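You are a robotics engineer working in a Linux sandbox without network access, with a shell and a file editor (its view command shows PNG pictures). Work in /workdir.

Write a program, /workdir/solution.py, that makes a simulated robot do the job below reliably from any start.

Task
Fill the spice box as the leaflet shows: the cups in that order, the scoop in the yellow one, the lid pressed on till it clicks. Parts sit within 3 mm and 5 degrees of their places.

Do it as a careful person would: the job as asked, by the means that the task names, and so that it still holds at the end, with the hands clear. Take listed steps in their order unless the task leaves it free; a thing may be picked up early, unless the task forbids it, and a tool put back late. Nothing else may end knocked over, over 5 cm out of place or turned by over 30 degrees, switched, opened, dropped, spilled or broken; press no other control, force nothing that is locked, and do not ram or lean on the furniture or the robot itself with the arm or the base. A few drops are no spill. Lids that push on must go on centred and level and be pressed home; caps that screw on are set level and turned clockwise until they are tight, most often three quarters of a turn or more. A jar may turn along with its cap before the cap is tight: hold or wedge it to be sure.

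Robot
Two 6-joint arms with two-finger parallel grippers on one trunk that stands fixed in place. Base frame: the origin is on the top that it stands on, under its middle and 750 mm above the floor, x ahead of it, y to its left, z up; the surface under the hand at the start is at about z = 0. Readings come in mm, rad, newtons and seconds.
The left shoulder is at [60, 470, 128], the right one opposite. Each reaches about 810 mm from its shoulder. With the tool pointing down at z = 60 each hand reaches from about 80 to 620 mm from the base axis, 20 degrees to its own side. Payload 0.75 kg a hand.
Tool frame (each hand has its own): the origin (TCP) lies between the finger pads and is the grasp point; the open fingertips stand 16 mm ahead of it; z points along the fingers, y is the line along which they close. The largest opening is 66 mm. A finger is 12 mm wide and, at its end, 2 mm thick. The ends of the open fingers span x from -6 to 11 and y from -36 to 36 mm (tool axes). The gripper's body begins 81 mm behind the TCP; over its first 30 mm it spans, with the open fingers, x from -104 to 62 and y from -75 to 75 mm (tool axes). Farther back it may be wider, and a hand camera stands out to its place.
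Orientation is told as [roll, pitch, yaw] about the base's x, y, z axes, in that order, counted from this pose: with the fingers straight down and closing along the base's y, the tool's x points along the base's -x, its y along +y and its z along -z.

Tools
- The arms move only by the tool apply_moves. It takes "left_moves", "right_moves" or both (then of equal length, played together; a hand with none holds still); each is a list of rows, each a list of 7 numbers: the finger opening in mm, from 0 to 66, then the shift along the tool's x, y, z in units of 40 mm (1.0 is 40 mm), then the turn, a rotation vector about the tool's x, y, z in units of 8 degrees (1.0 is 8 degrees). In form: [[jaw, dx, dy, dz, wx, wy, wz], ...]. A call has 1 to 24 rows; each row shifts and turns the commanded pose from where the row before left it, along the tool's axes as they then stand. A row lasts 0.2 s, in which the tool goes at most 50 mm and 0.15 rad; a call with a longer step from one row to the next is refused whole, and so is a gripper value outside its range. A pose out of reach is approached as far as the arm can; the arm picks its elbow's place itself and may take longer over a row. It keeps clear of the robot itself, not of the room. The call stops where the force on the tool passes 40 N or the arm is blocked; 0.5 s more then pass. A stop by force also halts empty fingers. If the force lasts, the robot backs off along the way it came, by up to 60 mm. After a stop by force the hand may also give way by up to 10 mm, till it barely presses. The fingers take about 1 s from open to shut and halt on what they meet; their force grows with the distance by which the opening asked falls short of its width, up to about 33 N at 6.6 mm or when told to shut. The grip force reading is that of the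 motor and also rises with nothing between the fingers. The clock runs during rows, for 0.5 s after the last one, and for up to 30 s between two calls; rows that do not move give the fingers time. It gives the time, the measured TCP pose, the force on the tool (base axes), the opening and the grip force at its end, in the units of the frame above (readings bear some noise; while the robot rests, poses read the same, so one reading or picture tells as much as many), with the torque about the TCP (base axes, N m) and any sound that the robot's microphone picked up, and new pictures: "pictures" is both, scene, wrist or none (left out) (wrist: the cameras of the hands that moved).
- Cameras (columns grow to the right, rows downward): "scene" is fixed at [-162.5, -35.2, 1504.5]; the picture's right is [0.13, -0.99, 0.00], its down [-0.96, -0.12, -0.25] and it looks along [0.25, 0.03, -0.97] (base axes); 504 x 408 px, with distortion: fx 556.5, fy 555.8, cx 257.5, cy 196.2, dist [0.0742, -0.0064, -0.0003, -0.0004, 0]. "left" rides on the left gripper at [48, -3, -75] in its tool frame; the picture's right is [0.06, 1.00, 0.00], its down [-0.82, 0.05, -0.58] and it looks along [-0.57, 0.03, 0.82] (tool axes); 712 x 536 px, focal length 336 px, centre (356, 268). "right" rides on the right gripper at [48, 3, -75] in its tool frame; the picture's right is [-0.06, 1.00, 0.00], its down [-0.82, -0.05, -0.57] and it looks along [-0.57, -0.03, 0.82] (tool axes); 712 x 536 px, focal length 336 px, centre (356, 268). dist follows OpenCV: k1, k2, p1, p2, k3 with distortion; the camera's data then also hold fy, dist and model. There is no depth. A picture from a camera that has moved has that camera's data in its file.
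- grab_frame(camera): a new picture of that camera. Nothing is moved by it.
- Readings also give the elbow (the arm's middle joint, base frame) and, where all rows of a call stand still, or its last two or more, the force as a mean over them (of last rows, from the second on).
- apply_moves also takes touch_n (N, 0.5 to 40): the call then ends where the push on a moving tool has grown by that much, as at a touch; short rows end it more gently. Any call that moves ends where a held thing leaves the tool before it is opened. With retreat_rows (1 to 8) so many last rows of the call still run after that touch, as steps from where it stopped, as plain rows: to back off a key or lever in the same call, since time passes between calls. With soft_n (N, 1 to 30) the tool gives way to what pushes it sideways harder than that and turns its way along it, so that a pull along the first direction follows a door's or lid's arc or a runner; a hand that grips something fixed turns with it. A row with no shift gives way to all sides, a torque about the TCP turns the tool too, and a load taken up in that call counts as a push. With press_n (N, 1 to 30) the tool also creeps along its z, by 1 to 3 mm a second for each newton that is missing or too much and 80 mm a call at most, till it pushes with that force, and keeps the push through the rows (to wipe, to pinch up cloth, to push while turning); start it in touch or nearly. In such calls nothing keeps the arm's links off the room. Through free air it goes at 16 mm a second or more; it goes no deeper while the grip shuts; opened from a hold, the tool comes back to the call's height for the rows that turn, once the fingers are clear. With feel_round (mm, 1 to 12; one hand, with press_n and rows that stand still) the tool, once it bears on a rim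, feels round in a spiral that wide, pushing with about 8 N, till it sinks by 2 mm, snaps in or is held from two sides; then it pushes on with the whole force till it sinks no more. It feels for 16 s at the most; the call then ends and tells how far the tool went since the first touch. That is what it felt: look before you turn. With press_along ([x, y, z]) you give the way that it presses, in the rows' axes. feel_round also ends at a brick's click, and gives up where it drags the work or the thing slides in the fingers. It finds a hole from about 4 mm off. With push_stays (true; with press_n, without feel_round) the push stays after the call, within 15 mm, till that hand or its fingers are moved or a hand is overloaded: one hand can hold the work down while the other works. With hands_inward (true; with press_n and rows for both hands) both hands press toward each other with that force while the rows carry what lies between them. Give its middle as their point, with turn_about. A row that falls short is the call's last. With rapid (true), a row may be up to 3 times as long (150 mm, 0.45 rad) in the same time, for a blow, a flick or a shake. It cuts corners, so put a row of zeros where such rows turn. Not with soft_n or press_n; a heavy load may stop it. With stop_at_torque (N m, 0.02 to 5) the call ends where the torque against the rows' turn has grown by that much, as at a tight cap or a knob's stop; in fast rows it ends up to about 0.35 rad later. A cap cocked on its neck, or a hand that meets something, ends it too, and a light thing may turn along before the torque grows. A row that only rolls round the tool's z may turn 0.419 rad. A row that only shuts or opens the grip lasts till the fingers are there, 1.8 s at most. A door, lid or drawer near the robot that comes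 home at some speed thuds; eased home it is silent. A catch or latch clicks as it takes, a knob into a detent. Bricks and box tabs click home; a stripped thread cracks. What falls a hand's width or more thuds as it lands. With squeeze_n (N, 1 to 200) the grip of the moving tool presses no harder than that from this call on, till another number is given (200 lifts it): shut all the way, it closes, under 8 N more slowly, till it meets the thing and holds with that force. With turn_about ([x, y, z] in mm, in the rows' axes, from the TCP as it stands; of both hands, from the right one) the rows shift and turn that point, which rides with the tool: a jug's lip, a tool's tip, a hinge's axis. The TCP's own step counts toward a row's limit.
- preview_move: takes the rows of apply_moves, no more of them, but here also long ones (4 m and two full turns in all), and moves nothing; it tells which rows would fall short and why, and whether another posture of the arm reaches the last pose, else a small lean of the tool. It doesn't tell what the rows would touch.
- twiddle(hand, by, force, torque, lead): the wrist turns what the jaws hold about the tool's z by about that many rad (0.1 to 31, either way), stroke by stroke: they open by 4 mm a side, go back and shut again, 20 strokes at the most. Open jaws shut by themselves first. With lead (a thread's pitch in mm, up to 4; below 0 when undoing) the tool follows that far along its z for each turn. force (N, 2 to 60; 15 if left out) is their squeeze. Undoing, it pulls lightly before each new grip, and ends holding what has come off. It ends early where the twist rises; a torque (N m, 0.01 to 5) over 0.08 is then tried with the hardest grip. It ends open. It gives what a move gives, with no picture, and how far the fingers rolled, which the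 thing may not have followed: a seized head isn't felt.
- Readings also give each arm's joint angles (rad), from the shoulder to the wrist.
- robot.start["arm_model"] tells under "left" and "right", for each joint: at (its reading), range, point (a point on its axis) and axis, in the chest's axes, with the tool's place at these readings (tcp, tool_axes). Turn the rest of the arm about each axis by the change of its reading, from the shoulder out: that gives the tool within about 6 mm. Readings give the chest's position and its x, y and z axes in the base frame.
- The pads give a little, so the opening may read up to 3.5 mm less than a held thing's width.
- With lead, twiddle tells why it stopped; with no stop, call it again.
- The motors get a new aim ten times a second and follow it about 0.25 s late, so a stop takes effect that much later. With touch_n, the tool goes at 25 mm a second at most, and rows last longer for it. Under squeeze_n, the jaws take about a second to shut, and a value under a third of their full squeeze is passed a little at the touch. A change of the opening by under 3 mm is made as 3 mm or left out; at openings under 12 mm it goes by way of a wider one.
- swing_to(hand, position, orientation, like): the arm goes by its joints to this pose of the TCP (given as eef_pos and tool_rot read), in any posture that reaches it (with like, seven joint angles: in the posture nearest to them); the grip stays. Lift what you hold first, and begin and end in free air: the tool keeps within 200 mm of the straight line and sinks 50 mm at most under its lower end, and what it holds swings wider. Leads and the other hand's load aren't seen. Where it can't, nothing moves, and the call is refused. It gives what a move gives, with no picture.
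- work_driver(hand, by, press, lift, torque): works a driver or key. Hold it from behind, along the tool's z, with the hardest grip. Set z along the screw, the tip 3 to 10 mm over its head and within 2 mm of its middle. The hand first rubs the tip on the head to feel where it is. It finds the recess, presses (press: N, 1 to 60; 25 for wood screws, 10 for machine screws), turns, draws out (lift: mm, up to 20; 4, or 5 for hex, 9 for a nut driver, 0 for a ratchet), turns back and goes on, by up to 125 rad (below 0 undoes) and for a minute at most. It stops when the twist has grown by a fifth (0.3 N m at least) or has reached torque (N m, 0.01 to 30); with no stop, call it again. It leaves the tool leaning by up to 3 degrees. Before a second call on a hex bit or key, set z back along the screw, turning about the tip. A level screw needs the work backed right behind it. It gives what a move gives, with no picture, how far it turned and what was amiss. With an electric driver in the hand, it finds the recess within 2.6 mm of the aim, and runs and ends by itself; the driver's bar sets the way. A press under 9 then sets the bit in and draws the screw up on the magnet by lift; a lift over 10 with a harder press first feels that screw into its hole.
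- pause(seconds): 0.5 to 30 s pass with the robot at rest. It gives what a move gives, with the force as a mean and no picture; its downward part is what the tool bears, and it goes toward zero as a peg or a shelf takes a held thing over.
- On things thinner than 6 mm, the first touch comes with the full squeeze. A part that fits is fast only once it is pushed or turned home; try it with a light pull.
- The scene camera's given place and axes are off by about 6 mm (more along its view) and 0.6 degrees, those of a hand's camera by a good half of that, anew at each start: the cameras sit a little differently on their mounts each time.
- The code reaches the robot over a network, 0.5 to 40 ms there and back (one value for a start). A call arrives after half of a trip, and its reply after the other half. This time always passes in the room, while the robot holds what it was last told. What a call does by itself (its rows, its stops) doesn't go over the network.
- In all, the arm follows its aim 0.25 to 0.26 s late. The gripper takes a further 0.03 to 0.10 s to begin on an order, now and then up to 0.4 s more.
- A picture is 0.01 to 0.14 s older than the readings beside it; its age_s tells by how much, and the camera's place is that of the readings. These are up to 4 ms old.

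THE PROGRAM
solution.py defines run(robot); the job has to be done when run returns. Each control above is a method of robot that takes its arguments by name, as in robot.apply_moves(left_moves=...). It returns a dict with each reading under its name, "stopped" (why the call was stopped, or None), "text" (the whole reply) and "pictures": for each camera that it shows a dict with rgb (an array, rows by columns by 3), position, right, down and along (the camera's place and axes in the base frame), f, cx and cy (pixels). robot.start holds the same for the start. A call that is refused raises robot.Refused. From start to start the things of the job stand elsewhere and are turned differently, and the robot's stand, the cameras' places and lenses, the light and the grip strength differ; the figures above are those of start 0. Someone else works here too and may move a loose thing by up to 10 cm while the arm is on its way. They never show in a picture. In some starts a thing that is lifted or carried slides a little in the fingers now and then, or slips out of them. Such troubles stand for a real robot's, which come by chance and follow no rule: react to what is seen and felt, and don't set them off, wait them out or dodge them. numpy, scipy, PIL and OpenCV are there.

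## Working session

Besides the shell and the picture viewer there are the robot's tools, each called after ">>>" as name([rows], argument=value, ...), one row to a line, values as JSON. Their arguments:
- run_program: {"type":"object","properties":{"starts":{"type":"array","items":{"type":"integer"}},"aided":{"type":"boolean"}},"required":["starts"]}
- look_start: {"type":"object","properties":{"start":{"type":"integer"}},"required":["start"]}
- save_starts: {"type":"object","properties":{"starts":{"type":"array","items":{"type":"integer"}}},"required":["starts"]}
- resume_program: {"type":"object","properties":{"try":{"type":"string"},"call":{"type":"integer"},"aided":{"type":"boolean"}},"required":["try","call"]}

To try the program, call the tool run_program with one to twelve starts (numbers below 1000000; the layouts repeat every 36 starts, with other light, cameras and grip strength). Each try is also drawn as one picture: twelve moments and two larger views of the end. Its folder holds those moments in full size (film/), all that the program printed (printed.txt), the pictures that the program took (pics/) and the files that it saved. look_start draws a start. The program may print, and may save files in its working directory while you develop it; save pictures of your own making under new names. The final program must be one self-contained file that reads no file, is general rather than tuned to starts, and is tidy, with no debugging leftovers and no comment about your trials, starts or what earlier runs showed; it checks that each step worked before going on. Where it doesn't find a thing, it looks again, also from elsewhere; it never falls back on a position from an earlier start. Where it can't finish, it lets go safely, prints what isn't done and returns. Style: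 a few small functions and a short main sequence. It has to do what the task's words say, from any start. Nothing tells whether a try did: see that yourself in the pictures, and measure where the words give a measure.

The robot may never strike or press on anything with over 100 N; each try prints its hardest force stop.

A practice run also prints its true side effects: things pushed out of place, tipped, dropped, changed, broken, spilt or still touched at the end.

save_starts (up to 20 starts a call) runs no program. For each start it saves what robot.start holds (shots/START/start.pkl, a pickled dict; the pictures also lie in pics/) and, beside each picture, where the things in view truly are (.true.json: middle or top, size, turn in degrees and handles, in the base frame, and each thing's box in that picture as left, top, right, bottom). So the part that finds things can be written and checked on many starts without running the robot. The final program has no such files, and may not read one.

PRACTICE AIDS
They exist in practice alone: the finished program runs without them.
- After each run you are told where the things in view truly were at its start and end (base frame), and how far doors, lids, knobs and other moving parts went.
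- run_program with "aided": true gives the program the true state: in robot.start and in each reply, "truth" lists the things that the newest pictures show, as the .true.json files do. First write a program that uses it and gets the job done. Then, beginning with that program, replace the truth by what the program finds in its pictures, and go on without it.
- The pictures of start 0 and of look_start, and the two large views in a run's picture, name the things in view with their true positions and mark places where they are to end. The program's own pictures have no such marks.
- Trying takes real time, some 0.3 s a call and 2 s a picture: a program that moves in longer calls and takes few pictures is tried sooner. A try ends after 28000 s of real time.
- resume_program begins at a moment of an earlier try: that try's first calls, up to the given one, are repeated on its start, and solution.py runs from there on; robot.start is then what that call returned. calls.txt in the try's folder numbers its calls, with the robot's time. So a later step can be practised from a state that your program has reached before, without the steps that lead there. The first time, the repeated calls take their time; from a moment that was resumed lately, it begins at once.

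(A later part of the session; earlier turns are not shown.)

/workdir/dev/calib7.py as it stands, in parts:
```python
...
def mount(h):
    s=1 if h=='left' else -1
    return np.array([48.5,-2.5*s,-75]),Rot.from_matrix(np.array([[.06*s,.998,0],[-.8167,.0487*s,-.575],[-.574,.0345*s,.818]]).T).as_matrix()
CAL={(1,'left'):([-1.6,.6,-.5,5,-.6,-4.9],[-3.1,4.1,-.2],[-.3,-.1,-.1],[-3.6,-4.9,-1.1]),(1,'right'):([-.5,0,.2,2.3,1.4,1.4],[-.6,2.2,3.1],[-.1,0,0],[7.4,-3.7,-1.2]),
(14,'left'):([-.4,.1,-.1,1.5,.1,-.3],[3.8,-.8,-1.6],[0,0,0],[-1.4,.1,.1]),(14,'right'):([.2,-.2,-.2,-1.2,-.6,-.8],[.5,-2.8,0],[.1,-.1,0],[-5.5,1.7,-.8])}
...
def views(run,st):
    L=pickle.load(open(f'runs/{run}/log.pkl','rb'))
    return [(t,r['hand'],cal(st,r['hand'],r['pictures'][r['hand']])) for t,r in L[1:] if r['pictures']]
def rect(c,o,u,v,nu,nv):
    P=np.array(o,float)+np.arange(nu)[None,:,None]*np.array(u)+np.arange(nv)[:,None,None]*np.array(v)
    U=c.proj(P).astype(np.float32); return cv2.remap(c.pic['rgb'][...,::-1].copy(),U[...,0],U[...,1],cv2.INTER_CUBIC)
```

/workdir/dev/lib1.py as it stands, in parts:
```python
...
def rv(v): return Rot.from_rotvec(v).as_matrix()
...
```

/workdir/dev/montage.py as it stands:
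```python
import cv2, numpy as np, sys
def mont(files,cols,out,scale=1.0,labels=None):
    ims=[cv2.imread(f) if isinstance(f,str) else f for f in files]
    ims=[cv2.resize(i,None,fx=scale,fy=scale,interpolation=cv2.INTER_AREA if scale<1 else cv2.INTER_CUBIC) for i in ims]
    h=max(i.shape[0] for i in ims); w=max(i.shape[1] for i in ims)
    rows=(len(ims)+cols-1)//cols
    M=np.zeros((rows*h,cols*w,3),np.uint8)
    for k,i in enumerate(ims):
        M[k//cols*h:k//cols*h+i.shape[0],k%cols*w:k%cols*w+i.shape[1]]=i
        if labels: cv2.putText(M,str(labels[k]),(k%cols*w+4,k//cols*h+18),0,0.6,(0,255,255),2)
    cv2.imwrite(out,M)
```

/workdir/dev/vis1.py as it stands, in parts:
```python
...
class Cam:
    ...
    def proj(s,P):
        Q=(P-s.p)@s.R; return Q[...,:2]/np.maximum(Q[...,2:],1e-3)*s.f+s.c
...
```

```bash
cd /workdir; cut -c1-220 runs/009_start1/out.txt | grep -v settle | sed 's/  */ /g' | awk 'NR<=50 || NR>100' | cut -c1-200; echo; grep -A8 -m1 "turm" runs/009_start14/out.txt | sed 's/  */ /g'
```

```text
5 l park [380.6 399.1 196.9] e [ 0.7 -0.8 -3.1] F [2.6, -0.3, 3.9] gap 66.0 0.0 [-10. 5. -25. -15.]
7 r over [ 95.6 -242.4 109.3] e [-1.4 0.2 -0.7] F [1.6, 7.2, 1.9] gap 66.0 0.0 [ 0. -1. -20. -15.]
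 T turmeric cup [96.0, -241.0, 20.0] -155.0 0
9 r near [ 95.8 -240.6 63.3] e [0.4 0.2 1.3] F [-1.1, 0.8, 3.9] gap 66.0 0.0 [ 6. -1. -20. -15.]
10 r down [ 96. -240.8 43.3] e [ 0.2 -0. -0.7] F [-0.6, 1.9, 4.0] gap 66.0 0.1 [ 1. 1. -20. -15.]
12 r grip [ 96.3 -241.2 41.7] e [0. 0. 0.] F [0.5, -3.8, 1.1] gap 54.7 9.4 [ 1. 1. -20. -15.]
 T turmeric cup [96.0, -240.0, 20.0] -156.0 0
13 r lift [ 96.5 -239.8 111. ] e [ 1.3 -0.3 -0.7] F [0.7, 1.2, -8.0] gap 54.7 9.2 [ 1. 1. -31. -8.]
 T turmeric cup [95.0, -238.0, 90.0] -155.0 0
16 r carry [308.4 24. 104. ] e [-1.5 1. -7.7] F [-7.3, -14.7, -3.8] gap 54.7 9.0 [ -8. 1. -31. -19.]
 T turmeric cup [308.0, 25.0, 83.0] -115.0 1
18 r hover [310.8 24.2 87.6] e [-0.4 -1.1 -8.1] F [7.1, 17.6, 1.0] gap 54.7 10.1 [ -8. 5. -48. -19.]
 T turmeric cup [309.0, 27.0, 76.0] -116.0 0
21 r enter [309.3 26.3 68.6] e [0.9 1.1 2. ] F [0.9, 3.8, 3.6] gap 54.7 10.0 [ -8. -6. -49. -14.]
 T turmeric cup [309.0, 28.0, 47.0] -116.0 0
23 r seat [309.6 26.4 43.5] e [1.1 1. 4.8] F [4.3, 7.1, 11.0] gap 55.0 10.0 [ -8. -6. -49. -14.]
 T turmeric cup [309.0, 27.0, 24.0] -117.0 0
24 r grip [309.4 25. 38.3] e [0. 0. 0.] F [-2.8, -3.3, 1.0] gap 59.8 0.1 [ -8. -6. -49. -14.]
 T turmeric cup [309.0, 27.0, 24.0] -117.0 0
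26 r up [311. 26.7 112.3] e [ 1.9 -0.2 0.6] F [-8.4, -16.7, -4.4] gap 59.8 0.0 [-11. -6. -49. -6.]
28 r grip [311.6 26.4 111.9] e [0. 0. 0.] F [-3.0, -7.0, -0.6] gap 65.8 0.1 [-11. -6. -49. -6.]
 T turmeric cup [309.0, 27.0, 24.0] -117.0 0
 T chilli cup [148.0, 317.0, 20.0] 1.0 0
 T salt cup [372.0, -365.0, 20.0] 90.0 0
 T cardamom cup [132.0, 183.0, 20.0] 6.0 0
 T lentil cup [414.0, 173.0, 20.0] 117.0 0
 T mustard cup [372.0, 393.0, 20.0] 96.0 0
 T cumin cup [230.0, 422.0, 20.0] 95.0 0
 T spice box lid [359.0, -205.0, 18.0] -102.0 0
 T spice box [310.0, 25.0, 23.0] -90.0 0
 T spice box leaflet [584.0, 25.0, 133.0] -90.0 0
31 r over [ 373.4 -361.8 117.9] e [2.4 2.5 7.9] F [8.5, 3.3, 0.9] gap 65.8 0.1 [-11. 4. -34. -6.]
 T salt cup [372.0, -365.0, 20.0] 90.0 0
34 r near [ 372.3 -364.7 62.5] e [0.4 0.1 0.5] F [1.9, -0.7, 3.9] gap 65.8 0.1 [ -1. -1. -34. -13.]
35 r down [ 372.5 -365.3 43.9] e [ 0.3 -0.4 -0.1] F [1.5, 0.9, 4.5] gap 65.8 0.2 [ -2. 0. -34. -13.]
38 r grip [ 372.2 -365.6 41.8] e [0. 0. 0.] F [-3.1, -0.1, 3.4] gap 55.2 8.5 [ -2. 0. -34. -13.]
 T salt cup [371.0, -365.0, 20.0] 90.0 0
39 r lift [ 372.3 -364.6 110.2] e [ 0.4 0.3 -1.6] F [0.2, 1.1, -6.9] gap 55.2 8.4 [ -2. 0. -39. -12.]
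 T salt cup [371.0, -364.0, 88.0] 90.0 0
42 r carry [279.9 -27.1 109.7] e [-2.9 0.3 -2.1] F [-5.3, -12.0, -2.9] gap 55.2 8.8 [ -3. 0. -39. -19.]
 T salt cup [279.0, -26.0, 87.0] 130.0 0
43 r hover [280.4 -24.6 94.4] e [-0.3 0.9 -1.3] F [1.6, 1.4, 2.6] gap 55.2 9.0 [ -9. 6. -39. -19.]
 T salt cup [281.0, -22.0, 73.0] 130.0 1
49 r enter [283.2 -24.9 67. ] e [ 0.6 -1.8 0.3] F [-0.1, 0.5, 2.6] gap 55.2 8.8 [ -9. 1. -50. -11.]
 T salt cup [283.0, -24.0, 45.0] 130.0 0
50 r seat [281.3 -23.8 44.6] e [0.7 0.4 5.9] F [0.6, 1.5, 10.8] gap 55.2 8.6 [ -9. 1. -50. -11.]
 T salt cup [281.0, -23.0, 24.0] 131.0 0
52 r grip [280.8 -24.5 39.7] e [0. 0. 0.] F [0.4, 1.6, 3.3] gap 60.0 0.1 [ -9. 1. -50. -11.]
 T salt cup [281.0, -23.0, 24.0] 131.0 0
54 r up [282.5 -24.7 112.1] e [ 0.4 -1.1 0.3] F [-0.7, 0.8, -6.8] gap 60.0 0.0 [ -9. 1. -48. -14.]
100 l carry [282.6 76.8 110.4] e [-1.2 2.2 -2.5] F [-6.9, 11.5, -2.9] gap 54.5 33.0 [ -1. 5. -29. -22.]
 T mustard cup [283.0, 76.0, 86.0] 76.0 0
101 l hover [282.6 75.8 93.6] e [-0.3 1.7 -3.2] F [1.4, -1.7, 3.5] gap 54.5 33.2 [ -5. 1. -29. -22.]
 T mustard cup [282.0, 75.0, 71.0] 76.0 0
103 l enter [280. 74.1 67.8] e [-0.3 -1.4 -0.1] F [1.4, -1.8, 3.6] gap 54.5 32.8 [ -5. 1. -32. -23.]
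 T mustard cup [281.0, 74.0, 43.0] 75.0 0
105 l seat [280.9 72.4 47.9] e [ 1.6 -1.6 8.1] F [0.0, -1.3, 16.1] gap 54.5 32.6 [ -5. 1. -32. -23.]
 T mustard cup [282.0, 73.0, 24.0] 75.0 0
106 l grip [280.4 73.6 40.4] e [0. 0. 0.] F [2.3, -3.8, 5.5] gap 60.3 0.1 [ -5. 1. -32. -23.]
 T mustard cup [282.0, 73.0, 24.0] 75.0 0
108 l up [283.2 73. 110.8] e [ 2.3 0.7 -2. ] F [-0.9, 0.4, -6.5] gap 60.5 0.1 [ -5. 1. -48. -6.]
110 l grip [283.2 72.6 112.2] e [0. 0. 0.] F [1.2, -3.0, -5.0] gap 66.0 0.1 [ -5. 1. -48. -6.]
 T turmeric cup [311.0, 25.0, 24.0] -117.0 0
 T chilli cup [148.0, 317.0, 20.0] 1.0 0
 T salt cup [281.0, -23.0, 24.0] 131.0 0
 T cardamom cup [132.0, 183.0, 20.0] 6.0 0
 T lentil cup [414.0, 173.0, 20.0] 117.0 0
 T mustard cup [282.0, 73.0, 24.0] 75.0 0
 T cumin cup [343.0, 73.0, 24.0] 13.0 0
 T spice box lid [359.0, -205.0, 18.0] -102.0 0
 T spice box [311.0, 25.0, 23.0] -90.0 0
 T spice box leaflet [584.0, 25.0, 133.0] -90.0 0
113 l park [378.9 399. 199.8] e [-0.9 -1.2 -0.2] F [-8.4, 1.0, -5.9] gap 66.0 0.0 [ -1. 1. -48. -11.]
115 r over [ 200.3 -294.5 109.7] e [ 0.2 -1.4 -0.3] F [2.9, 1.4, 3.1] gap 66.0 0.1 [-10. 1. -29. -14.]
116 r grip [ 198.5 -294.3 108.3] e [0. 0. 0.] F [1.8, 0.9, 1.9] gap 29.9 0.0 [-10. 1. -29. -14.]
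118 r near [ 198.1 -291.9 47. ] e [1.1 1.9 2. ] F [0.6, -0.1, 4.8] gap 29.9 0.0 [ -6. 5. -29. -14.]
121 r down [ 201. -294. 18.2] e [ 1. -1.6 0.2] F [-0.1, 0.7, 5.0] gap 29.9 0.0 [ -2. 4. -29. -14.]
125 r grip [ 198.6 -293.8 17.6] e [0. 0. 0.] F [2.6, 1.7, -0.4] gap 6.9 23.4 [ -2. 6. -32. -14.]
 T spice scoop [205.0, -294.0, 5.0] 168.0 0
127 r lift [ 198.8 -293.2 101.8] e [0.3 0.6 1.8] F [0.5, 0.7, -5.8] gap 6.9 23.1 [ -2. 6. -23. -14.]
 T spice scoop [205.0, -293.0, 90.0] 169.0 1
130 r carry [308.5 19. 97.4] e [-0.6 1.4 -2.6] F [-6.9, -15.2, -3.3] gap 6.9 23.4 [ -9. 6. -23. -9.]
132 r [310.1 18. 67.1] e [-0.9 -0.5 -0.4] F [0.5, 2.5, 3.5] gap 6.9 23.3 [-10. 6. -23. -9.]
 T spice scoop [309.0, 27.0, 55.0] -91.0 1
137 r seat [308.6 17.9 47.9] e [-1.6 0.8 6.3] F [2.4, 5.8, 17.7] gap 6.9 23.4 [-10. 14. -29. -1.]
 T spice scoop [308.0, 27.0, 36.0] -90.0 0
139 r grip [309.1 18.7 44.8] e [0. 0. 0.] F [1.0, 3.5, 12.4] gap 18.4 0.0 [-10. 14. -29. -1.]
141 r up [310. 19.5 98.3] e [ 0.4 0.2 -11.7] F [-0.4, -3.1, -5.9] gap 20.0 0.1 [-10. 14. -52. 0.]
142 r grip [309.6 20.5 103.2] e [0. 0. 0.] F [-0.7, -2.6, -5.4] gap 66.0 0.0 [-10. 14. -52. 0.]
 T turmeric cup [311.0, 25.0, 24.0] -117.0 0
 T spice scoop [308.0, 26.0, 36.0] -91.0 0
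145 r over [ 356.3 -203.7 112.1] e [-1.1 2.8 2.1] F [7.9, 7.2, 1.6] gap 66.0 0.0 [-10. 12. -45. 0.]
146 r grip [ 357. -205.4 112.5] e [0. 0. 0.] F [0.7, 1.0, -3.5] gap 45.1 0.0 [-10. 12. -45. 0.]
148 r near [ 357.6 -204.7 61.8] e [-0.8 1.2 -0.2] F [0.6, 0.8, 4.1] gap 45.1 0.1 [ -8. 8. -45. 0.]
151 r down [ 357.7 -205.1 37.8] e [-1. 0.9 -1.2] F [1.7, 1.0, 4.0] gap 45.1 0.1 [ -6. 6. -45. -15.]
153 r grip [ 357.7 -205.4 37. ] e [0. 0. 0.] F [1.2, 2.3, 9.7] gap 23.0 33.2 [ -6. 6. -45. -15.]
 T spice box lid [358.0, -204.0, 18.0] -102.0 0
155 r lift [ 359.2 -205.2 113.5] e [-0. -0.3 1.5] F [0.1, 0.2, -6.9] gap 23.0 32.9 [ -6. 6. -41. -15.]
 T spice box lid [360.0, -203.0, 95.0] -101.0 1
157 r carry [310.4 25.5 109.8] e [ 0.6 -0.1 -2.1] F [-8.7, -16.0, -5.1] gap 23.0 32.6 [-17. 6. -41. -3.]
 T spice box lid [310.0, 28.0, 91.0] -71.0 0
158 r hover [308.9 26. 84.3] e [ 0.4 1.4 -6.7] F [9.2, 17.7, 0.9] gap 23.0 33.1 [-17. 21. -61. -3.]
 T spice box lid [308.0, 23.0, 66.0] -72.0 1
163 r seat [310.7 23.7 72.5] e [-0.9 -1.2 5.5] F [4.3, 7.8, 13.8] gap 23.0 33.3 [-18. 8. -60. -2.]
 T spice box lid [311.0, 26.0, 53.0] -72.0 0
166 r press [310.7 23.8 72.5] e [0. 0. 0.] F [3.1, 2.6, 9.7] gap 23.0 33.2 [-18. 8. -60. -2.]
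 T spice box lid [311.0, 26.0, 53.0] -72.0 0
 T spice box [311.0, 25.0, 23.0] -90.0 0
 T spice box leaflet [584.0, 25.0, 133.0] -90.0 0
169 r press [311.2 25. 71.2] e [0. 0. 0.] F [-0.3, -3.2, 18.2] gap 23.0 32.4 [-18. 8. -60. -2.] heard: snap
 T spice box lid [311.0, 27.0, 52.0] -72.0 0
 T spice box [311.0, 27.0, 23.0] -90.0 0
 T spice box leaflet [584.0, 25.0, 133.0] -90.0 0
171 r press [313.2 28.9 65.3] e [0. 0. 0.] F [1.6, 2.9, 30.1] gap 23.0 32.7 [-18. 8. -60. -2.]
 T spice box lid [312.0, 29.0, 52.0] -72.0 0
 T spice box [312.0, 29.0, 23.0] -90.0 0
 T spice box leaflet [584.0, 25.0, 133.0] -90.0 0
172 r grip [315.1 28. 64.1] e [0. 0. 0.] F [-1.4, -3.8, -1.1] gap 44.9 0.1 [-18. 8. -60. -2.] stopped: stopped in row 1 (right hand): the force on the tool passed its limit at 40 N (the readings are f
174 r up [311.4 25.2 142. ] e [ 0.8 -1.2 2. ] F [-7.2, -15.0, -4.6] gap 49.9 0.0 [-18. 8. -60. -2.] stops so far: 1, the hardest at 40 N
175 r grip [311.4 25.9 145.3] e [0. 0. 0.] F [-1.5, -5.0, -0.1] gap 65.8 0.0 [-18. 8. -60. -2.] stops so far: 1, the hardest at 40 N
 T turmeric cup [313.0, 29.0, 24.0] -117.0 0
 T chilli cup [148.0, 317.0, 20.0] 1.0 0
 T salt cup [282.0, -18.0, 24.0] 131.0 0
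 T cardamom cup [132.0, 183.0, 20.0] 6.0 0
 T lentil cup [414.0, 173.0, 20.0] 117.0 0
 T mustard cup [283.0, 77.0, 24.0] 75.0 0
 T cumin cup [344.0, 78.0, 24.0] 13.0 0
 T spice scoop [309.0, 31.0, 36.0] -91.0 0
 T spice box lid [312.0, 30.0, 52.0] -72.0 0
 T spice box [312.0, 30.0, 23.0] -90.0 0
 T spice box leaflet [584.0, 25.0, 133.0] -90.0 0

 T turmeric cup [398.0, -348.0, 20.0] 180.0 0
7 r near [ 398. -349.6 62.1] e [-0.5 -1.5 0.1] F [0.8, 0.5, 5.1] gap 66.0 0.1 [ 0. 0. -25. -15.]
8 r settle [ 397.6 -348.5 60.1] e [-0.5 -0.3 -1.9] F [0.4, -0.9, 3.4] gap 66.0 0.1 [ 0. -0. -25. -15.]
9 r down [ 398.5 -347.3 44.2] e [0.7 0.5 0.2] F [0.8, 0.3, 4.7] gap 66.0 0.0 [ -1. 2. -25. -15.]
11 r grip [ 398.6 -346.5 43.3] e [0. 0. 0.] F [1.2, 0.5, 8.8] gap 55.2 12.1 [ -1. 2. -25. -15.]
 T turmeric cup [398.0, -347.0, 20.0] 180.0 0
14 r lift [ 398.2 -348. 101.6] e [ 0.2 -0.1 -11.7] F [0.9, 0.4, 0.3] gap 8.1 0.0 [ -1. 2. -44. -33.] stopped: stopped in row 5 (right hand): the held thing left the tool; the commanded pose is now the measured one stopped in row 5 (right hand): the held thing left the tool; the commanded pose is now the measured one
 T turmeric cup [396.0, -348.0, 20.0] 178.0 0
17 r carry [307.7 20.8 95.1] e [ -4.8 0. -18.2] F [-8.0, -15.0, -3.3] gap 0.0 12.1 [-10. 2. -44. -76.]
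```

View /workdir/runs/009_start1/film.png

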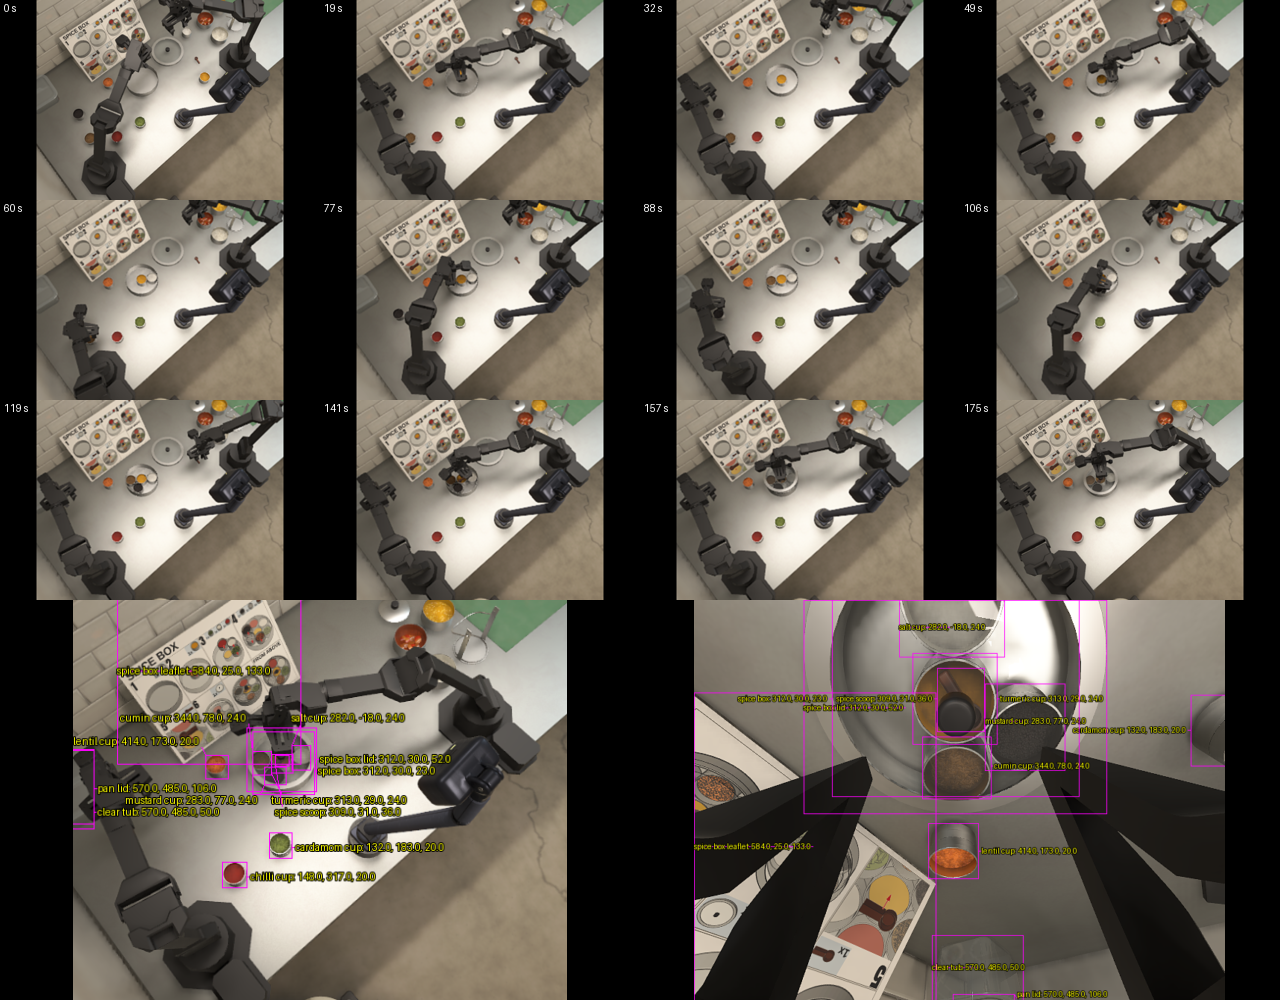

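```bash
cd /workdir; grep -E " grip | lift |stopped|heard|press" runs/009_start14/out.txt | sed 's/  */ /g' | cut -c1-150 | grep -v "gap 6[0-9]\|gap 59"; grep -m1 -A3 "passed its" runs/009_start1/out.txt | head -1 | cut -c100-700; cat > dev/b4.py <<'E'
import sys,pickle; sys.path.insert(0,'dev')
from montage import *
L=pickle.load(open(sys.argv[1],'rb'))
want=sys.argv[2].split(',')
S=[(t,r['pictures'][r['hand']]['rgb'][...,::-1]) for w in want for t,r in L if r.get('pictures') and t.startswith(w)]
mont([s[1] for s in S],3,'dev/m0.png',float(sys.argv[3]),[s[0] for s in S])
E
python3 dev/b4.py runs/009_start1/log.pkl "over mus,pre mus,lifted mus,hover mus,open mus,up mus" 0.85
```

```text
11 r grip [ 398.6 -346.5 43.3] e [0. 0. 0.] F [1.2, 0.5, 8.8] gap 55.2 12.1 [ -1. 2. -25. -15.]
14 r lift [ 398.2 -348. 101.6] e [ 0.2 -0.1 -11.7] F [0.9, 0.4, 0.3] gap 8.1 0.0 [ -1. 2. -44. -33.] stopped: stopped in row 5 (right hand): the held 
42 r grip [ 224.9 -125.9 42.4] e [0. 0. 0.] F [1.3, 0.9, 7.1] gap 55.5 6.9 [-37. -12. -65. -36.]
43 r lift [ 225.8 -126.5 112.2] e [-0.1 -0.9 -0.2] F [0.0, 1.0, -6.1] gap 55.5 6.7 [-37. -12. -65. -37.]
67 r grip [115.8 -58.2 44.5] e [0. 0. 0.] F [0.1, 1.4, 9.7] gap 54.0 18.3 [-33. -12. -69. -31.]
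70 r lift [117.9 -59. 116.9] e [ 0.3 -1.9 2.4] F [-1.2, -2.6, -1.0] gap 7.5 0.1 [-33. -12. -62. -33.] stopped: stopped in row 5 (right hand): the held
101 l grip [250.9 202. 42. ] e [0. 0. 0.] F [-2.7, 2.9, 4.0] gap 54.6 11.9 [-12. 1. -40. -14.]
102 l lift [251.6 203.2 110.3] e [-1.2 0.4 -1.6] F [0.0, -0.5, -6.7] gap 54.6 10.9 [-12. 1. -42. -17.]
124 l grip [158.6 123.6 42.8] e [0. 0. 0.] F [1.3, -1.5, 9.0] gap 54.0 23.4 [ -9. -1. -42. -23.]
125 l lift [159.6 124. 114.1] e [0.2 0.5 1.3] F [0.2, -1.0, -6.7] gap 54.0 23.8 [ -9. -1. -41. -20.]
145 r grip [ 152.2 -246. 110.8] e [0. 0. 0.] F [2.0, -1.7, 3.1] gap 30.0 0.1 [-52. -31. -59. -65.]
156 r grip [ 154.8 -250.4 19.9] e [0. 0. 0.] F [0.0, -1.0, 0.3] gap 7.2 19.2 [-74. -22. -97. -35.]
158 r lift [ 152.2 -255.5 101.6] e [-4.1 -1.1 1.6] F [-0.4, 1.2, -6.4] gap 7.2 19.3 [-74. -22. -79. -44.]
171 r grip [309.2 18.2 45.2] e [0. 0. 0.] F [0.5, 1.5, 0.5] gap 20.1 0.0 [-50. -41. -85. -65.]
181 r grip [ 385.3 -209.8 110.2] e [0. 0. 0.] F [6.1, 5.3, -0.7] gap 45.0 0.0 [-50. -36. -84. -76.]
188 r grip [ 384.6 -210. 35.8] e [0. 0. 0.] F [-1.7, -1.0, 6.0] gap 23.1 23.5 [-58. -23. -88. -45.]
190 r lift [ 382.7 -209.6 110.2] e [-1.5 1.7 -0.7] F [1.0, 0.6, -8.5] gap 23.1 23.9 [-58. -23. -85. -52.]
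202 r press [310.9 26.6 70.2] e [0. 0. 0.] F [-3.4, -5.1, 7.9] gap 23.1 23.9 [-41. -53. -87. -69.]
205 r press [310.8 26.5 69.2] e [0. 0. 0.] F [1.9, 6.0, 19.2] gap 23.1 23.5 [-41. -53. -87. -69.] heard: snap
208 r press [312.1 28. 66.5] e [0. 0. 0.] F [1.7, 1.9, 30.5] gap 23.1 23.9 [-41. -53. -87. -69.]
209 r grip [301.9 34.9 66.8] e [0. 0. 0.] F [-4.9, 4.7, 28.9] gap 48.9 0.0 [-41. -53. -87. -69.]
 stopped: stopped in row 1 (right hand): the force on the tool passed its limit at 40 N (the readings are from after the stop); the commanded pose is now the measured one stops so far: 1, the hardest at 40 N stopped in row 1 (right hand): the force on the tool passed its limit at 40 N (the readings are from after the stop); the commanded pose is now the measured one
```

View /workdir/dev/m0.png

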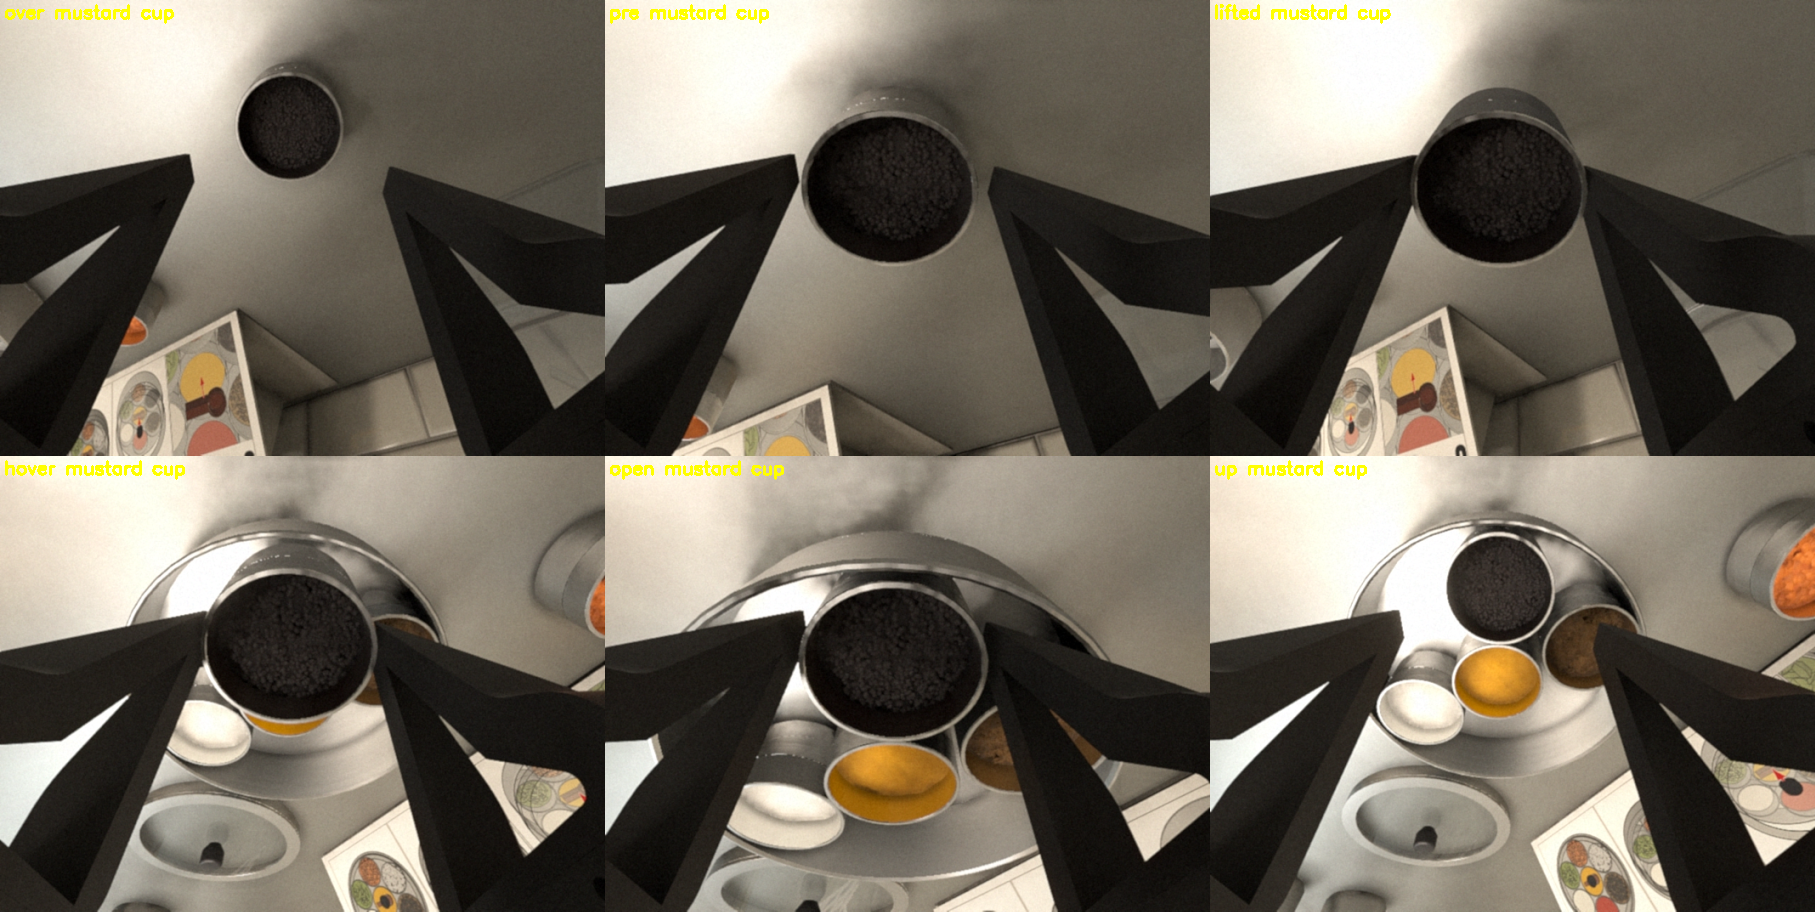

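```bash
cd /workdir; python3 dev/b4.py runs/009_start1/log.pkl "over sc,lifted sc,hover sc,up sc,over lid,pre lid,lifted lid,hover lid,end" 0.85
```

```text
(no output)
```

View /workdir/dev/m0.png

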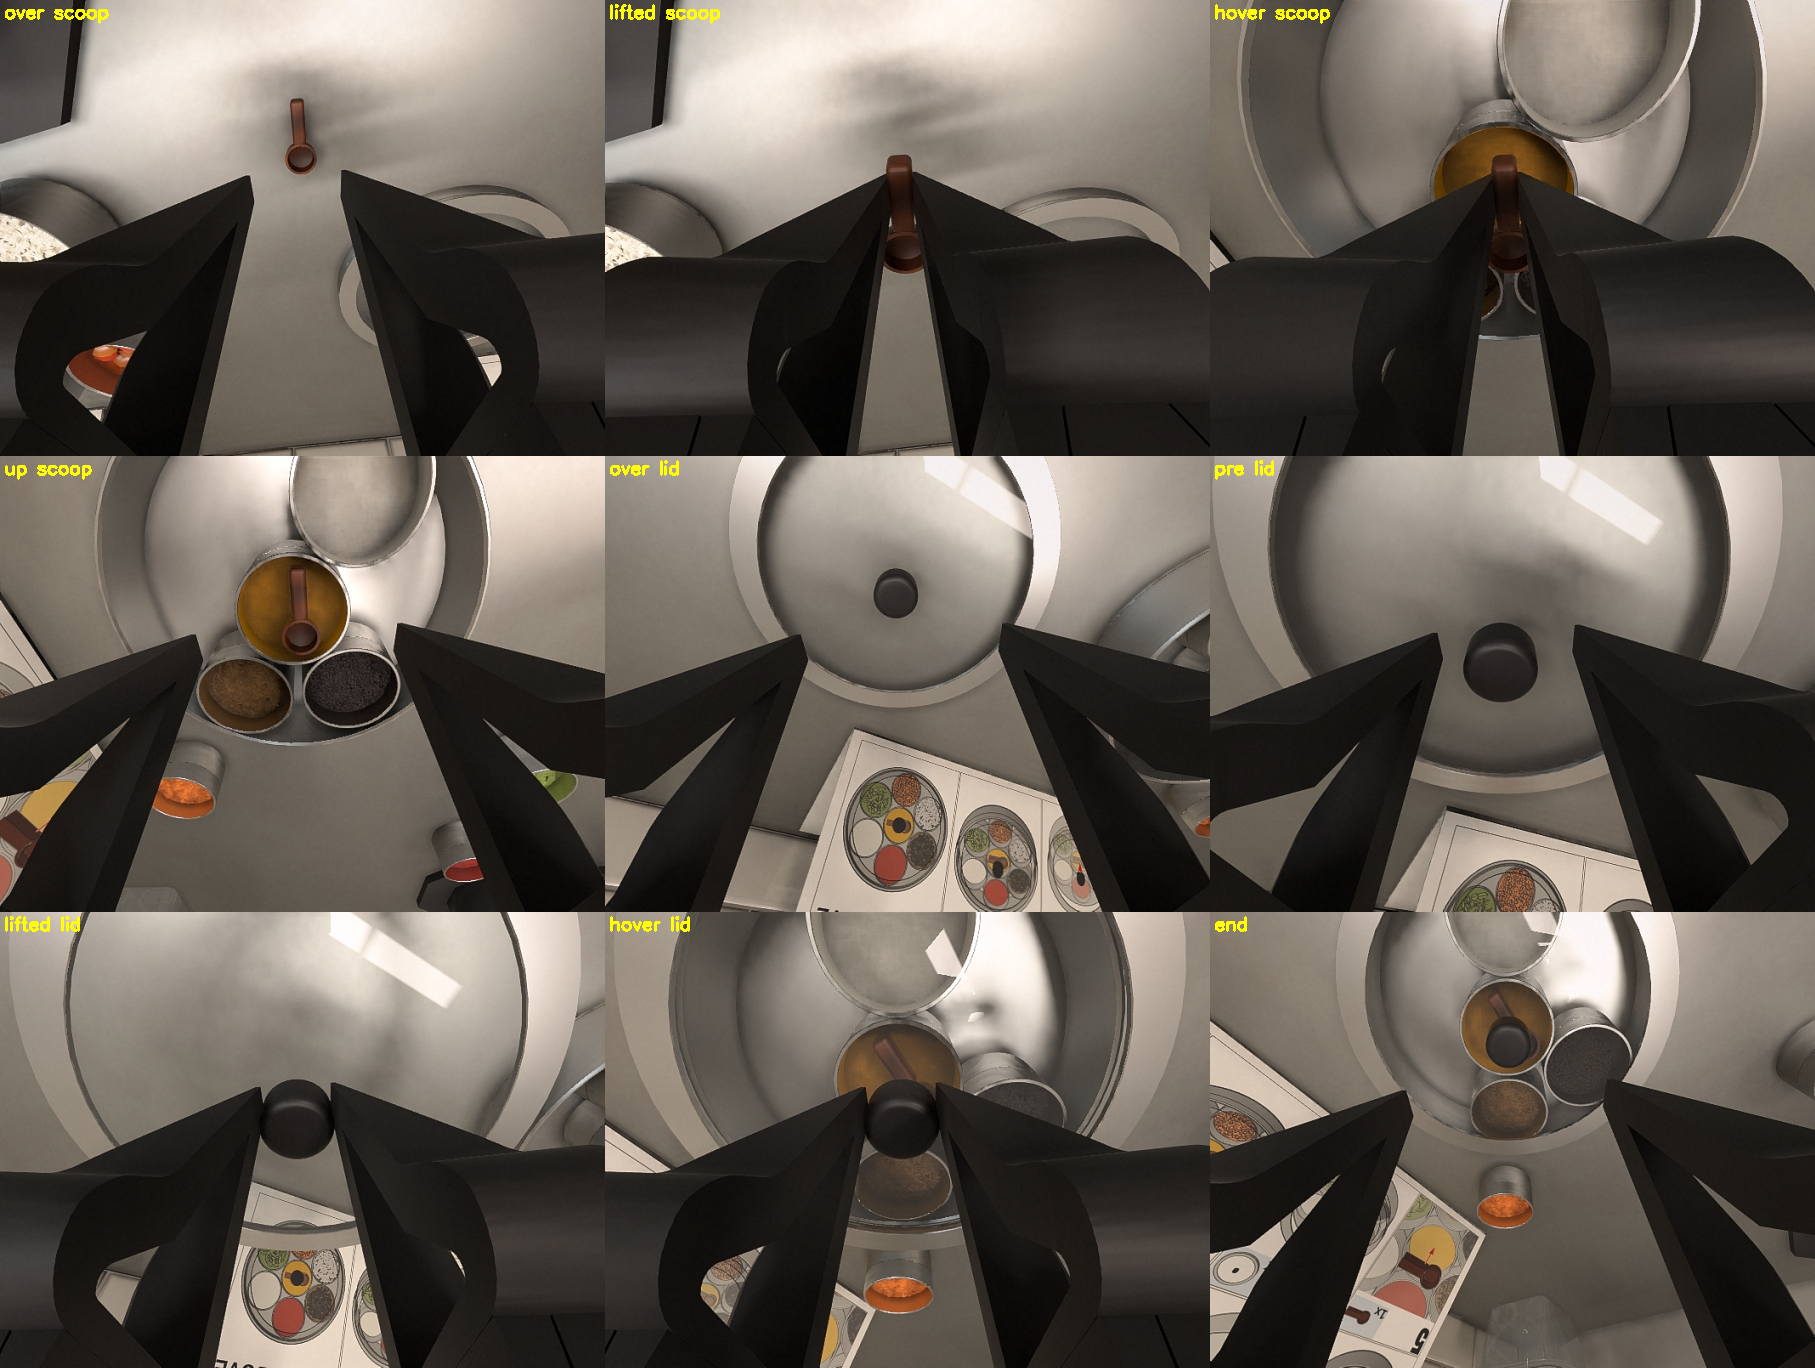

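```bash
cd /workdir; cat > dev/b5.py <<'E'
import sys; sys.path.insert(0,'dev')
from calib7 import *
V=[v for v in views('004_start1',1) if v[0]=='leaf']
up=np.array([np.sin(np.radians(30)),0,np.cos(np.radians(30))]); top=np.array([492,25,4])+up*300
ims=[]
for k,y0 in ((4,237),(3,30)):
    c=V[k][2]; ims.append(rect(c,top+[0,y0-25,0],[0,-.27,0],-up*.27,820,1100))
cv2.imwrite('dev/m0.png',np.hstack(ims))
E
python3 dev/b5.py
```

```text
(no output)
```

View /workdir/dev/m0.png

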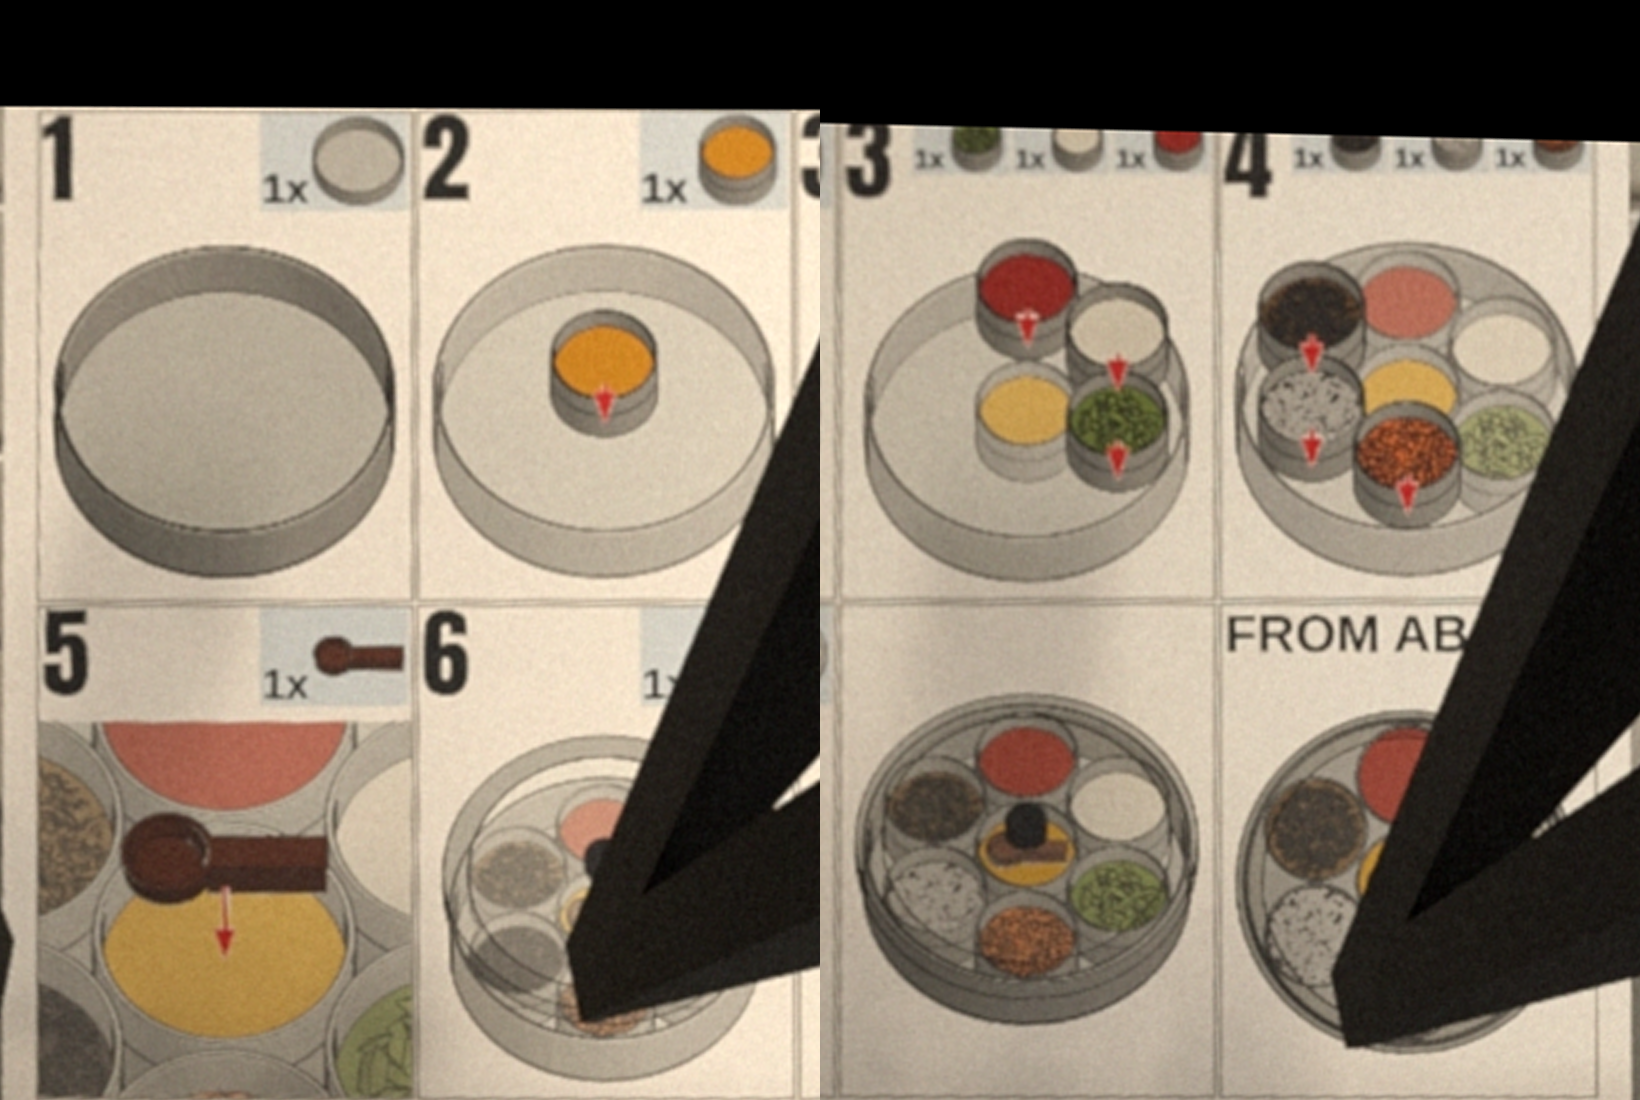

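```bash
cd /workdir; df -h . | tail -1; ls runs/009_start1/pics | head -5; cat runs/009_start1/pics/$(ls runs/009_start1/pics | grep json | grep -v true | sed -n 5p); cat > dev/b6.py <<'E'
import sys; sys.path.insert(0,'dev')
from calib7 import *
F=np.array([[6.5,0,16.5],[-6.5,0,16.5],[6.5,3,16.5],[-6.5,3,16.5],[14,-.5,-35],[14,32,-35],[-40,-.5,-55],[-40,32,-55]])
B=np.array([[10,12,-42],[10,90,-42],[-20,12,-62],[-20,90,-62],[16,16,-50],[16,90,-50]])
ims=[]
for st in(1,14):
  L=pickle.load(open(f'runs/009_start{st}/log.pkl','rb'))
  for w in (['over mus','lifted mus','over sc','lifted sc','pre lid','lifted lid'] if st==1 else ['over mus','over sc','lifted sc']):
    t,r=[(t,r) for t,r in L if t.startswith(w) and r.get('pictures')][0]; h=r['hand']; pic=r['pictures'][h]
    mp,mR=mount(h); dq,mt,mr,sh=CAL[st,h]; c=Cam(pic,mp+mt,rv(np.radians(mr))@mR if 0 else mR); g=r[h+'_finger_gap']/2
    im=(255*(pic['rgb'][...,::-1]/255.)**.5).astype(np.uint8).copy()
    for s in(1,-1):
        for P in(F,B):
            U=c.proj((P+[0,g,0])*[1,s,1]); cv2.polylines(im,[cv2.convexHull(U.astype(np.int32))],True,(0,0,255),1)
    ims.append(im)
mont(ims,3,'dev/m0.png',.75)
E
python3 dev/b6.py
```

```text
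/dev/vda        252G  2.6G   79G   4% /
000_left.json
000_left.png
000_right.json
000_right.png
000_scene.json
{"position": [44.7, -248.8, 118.8], "right": [-0.3391, 0.9407, 0.0098], "down": [0.7511, 0.2644, 0.6048], "along": [0.5664, 0.2125, -0.7963], "f": 336.4, "cx": 356.0, "cy": 268.0, "age_s": 0.041}
```

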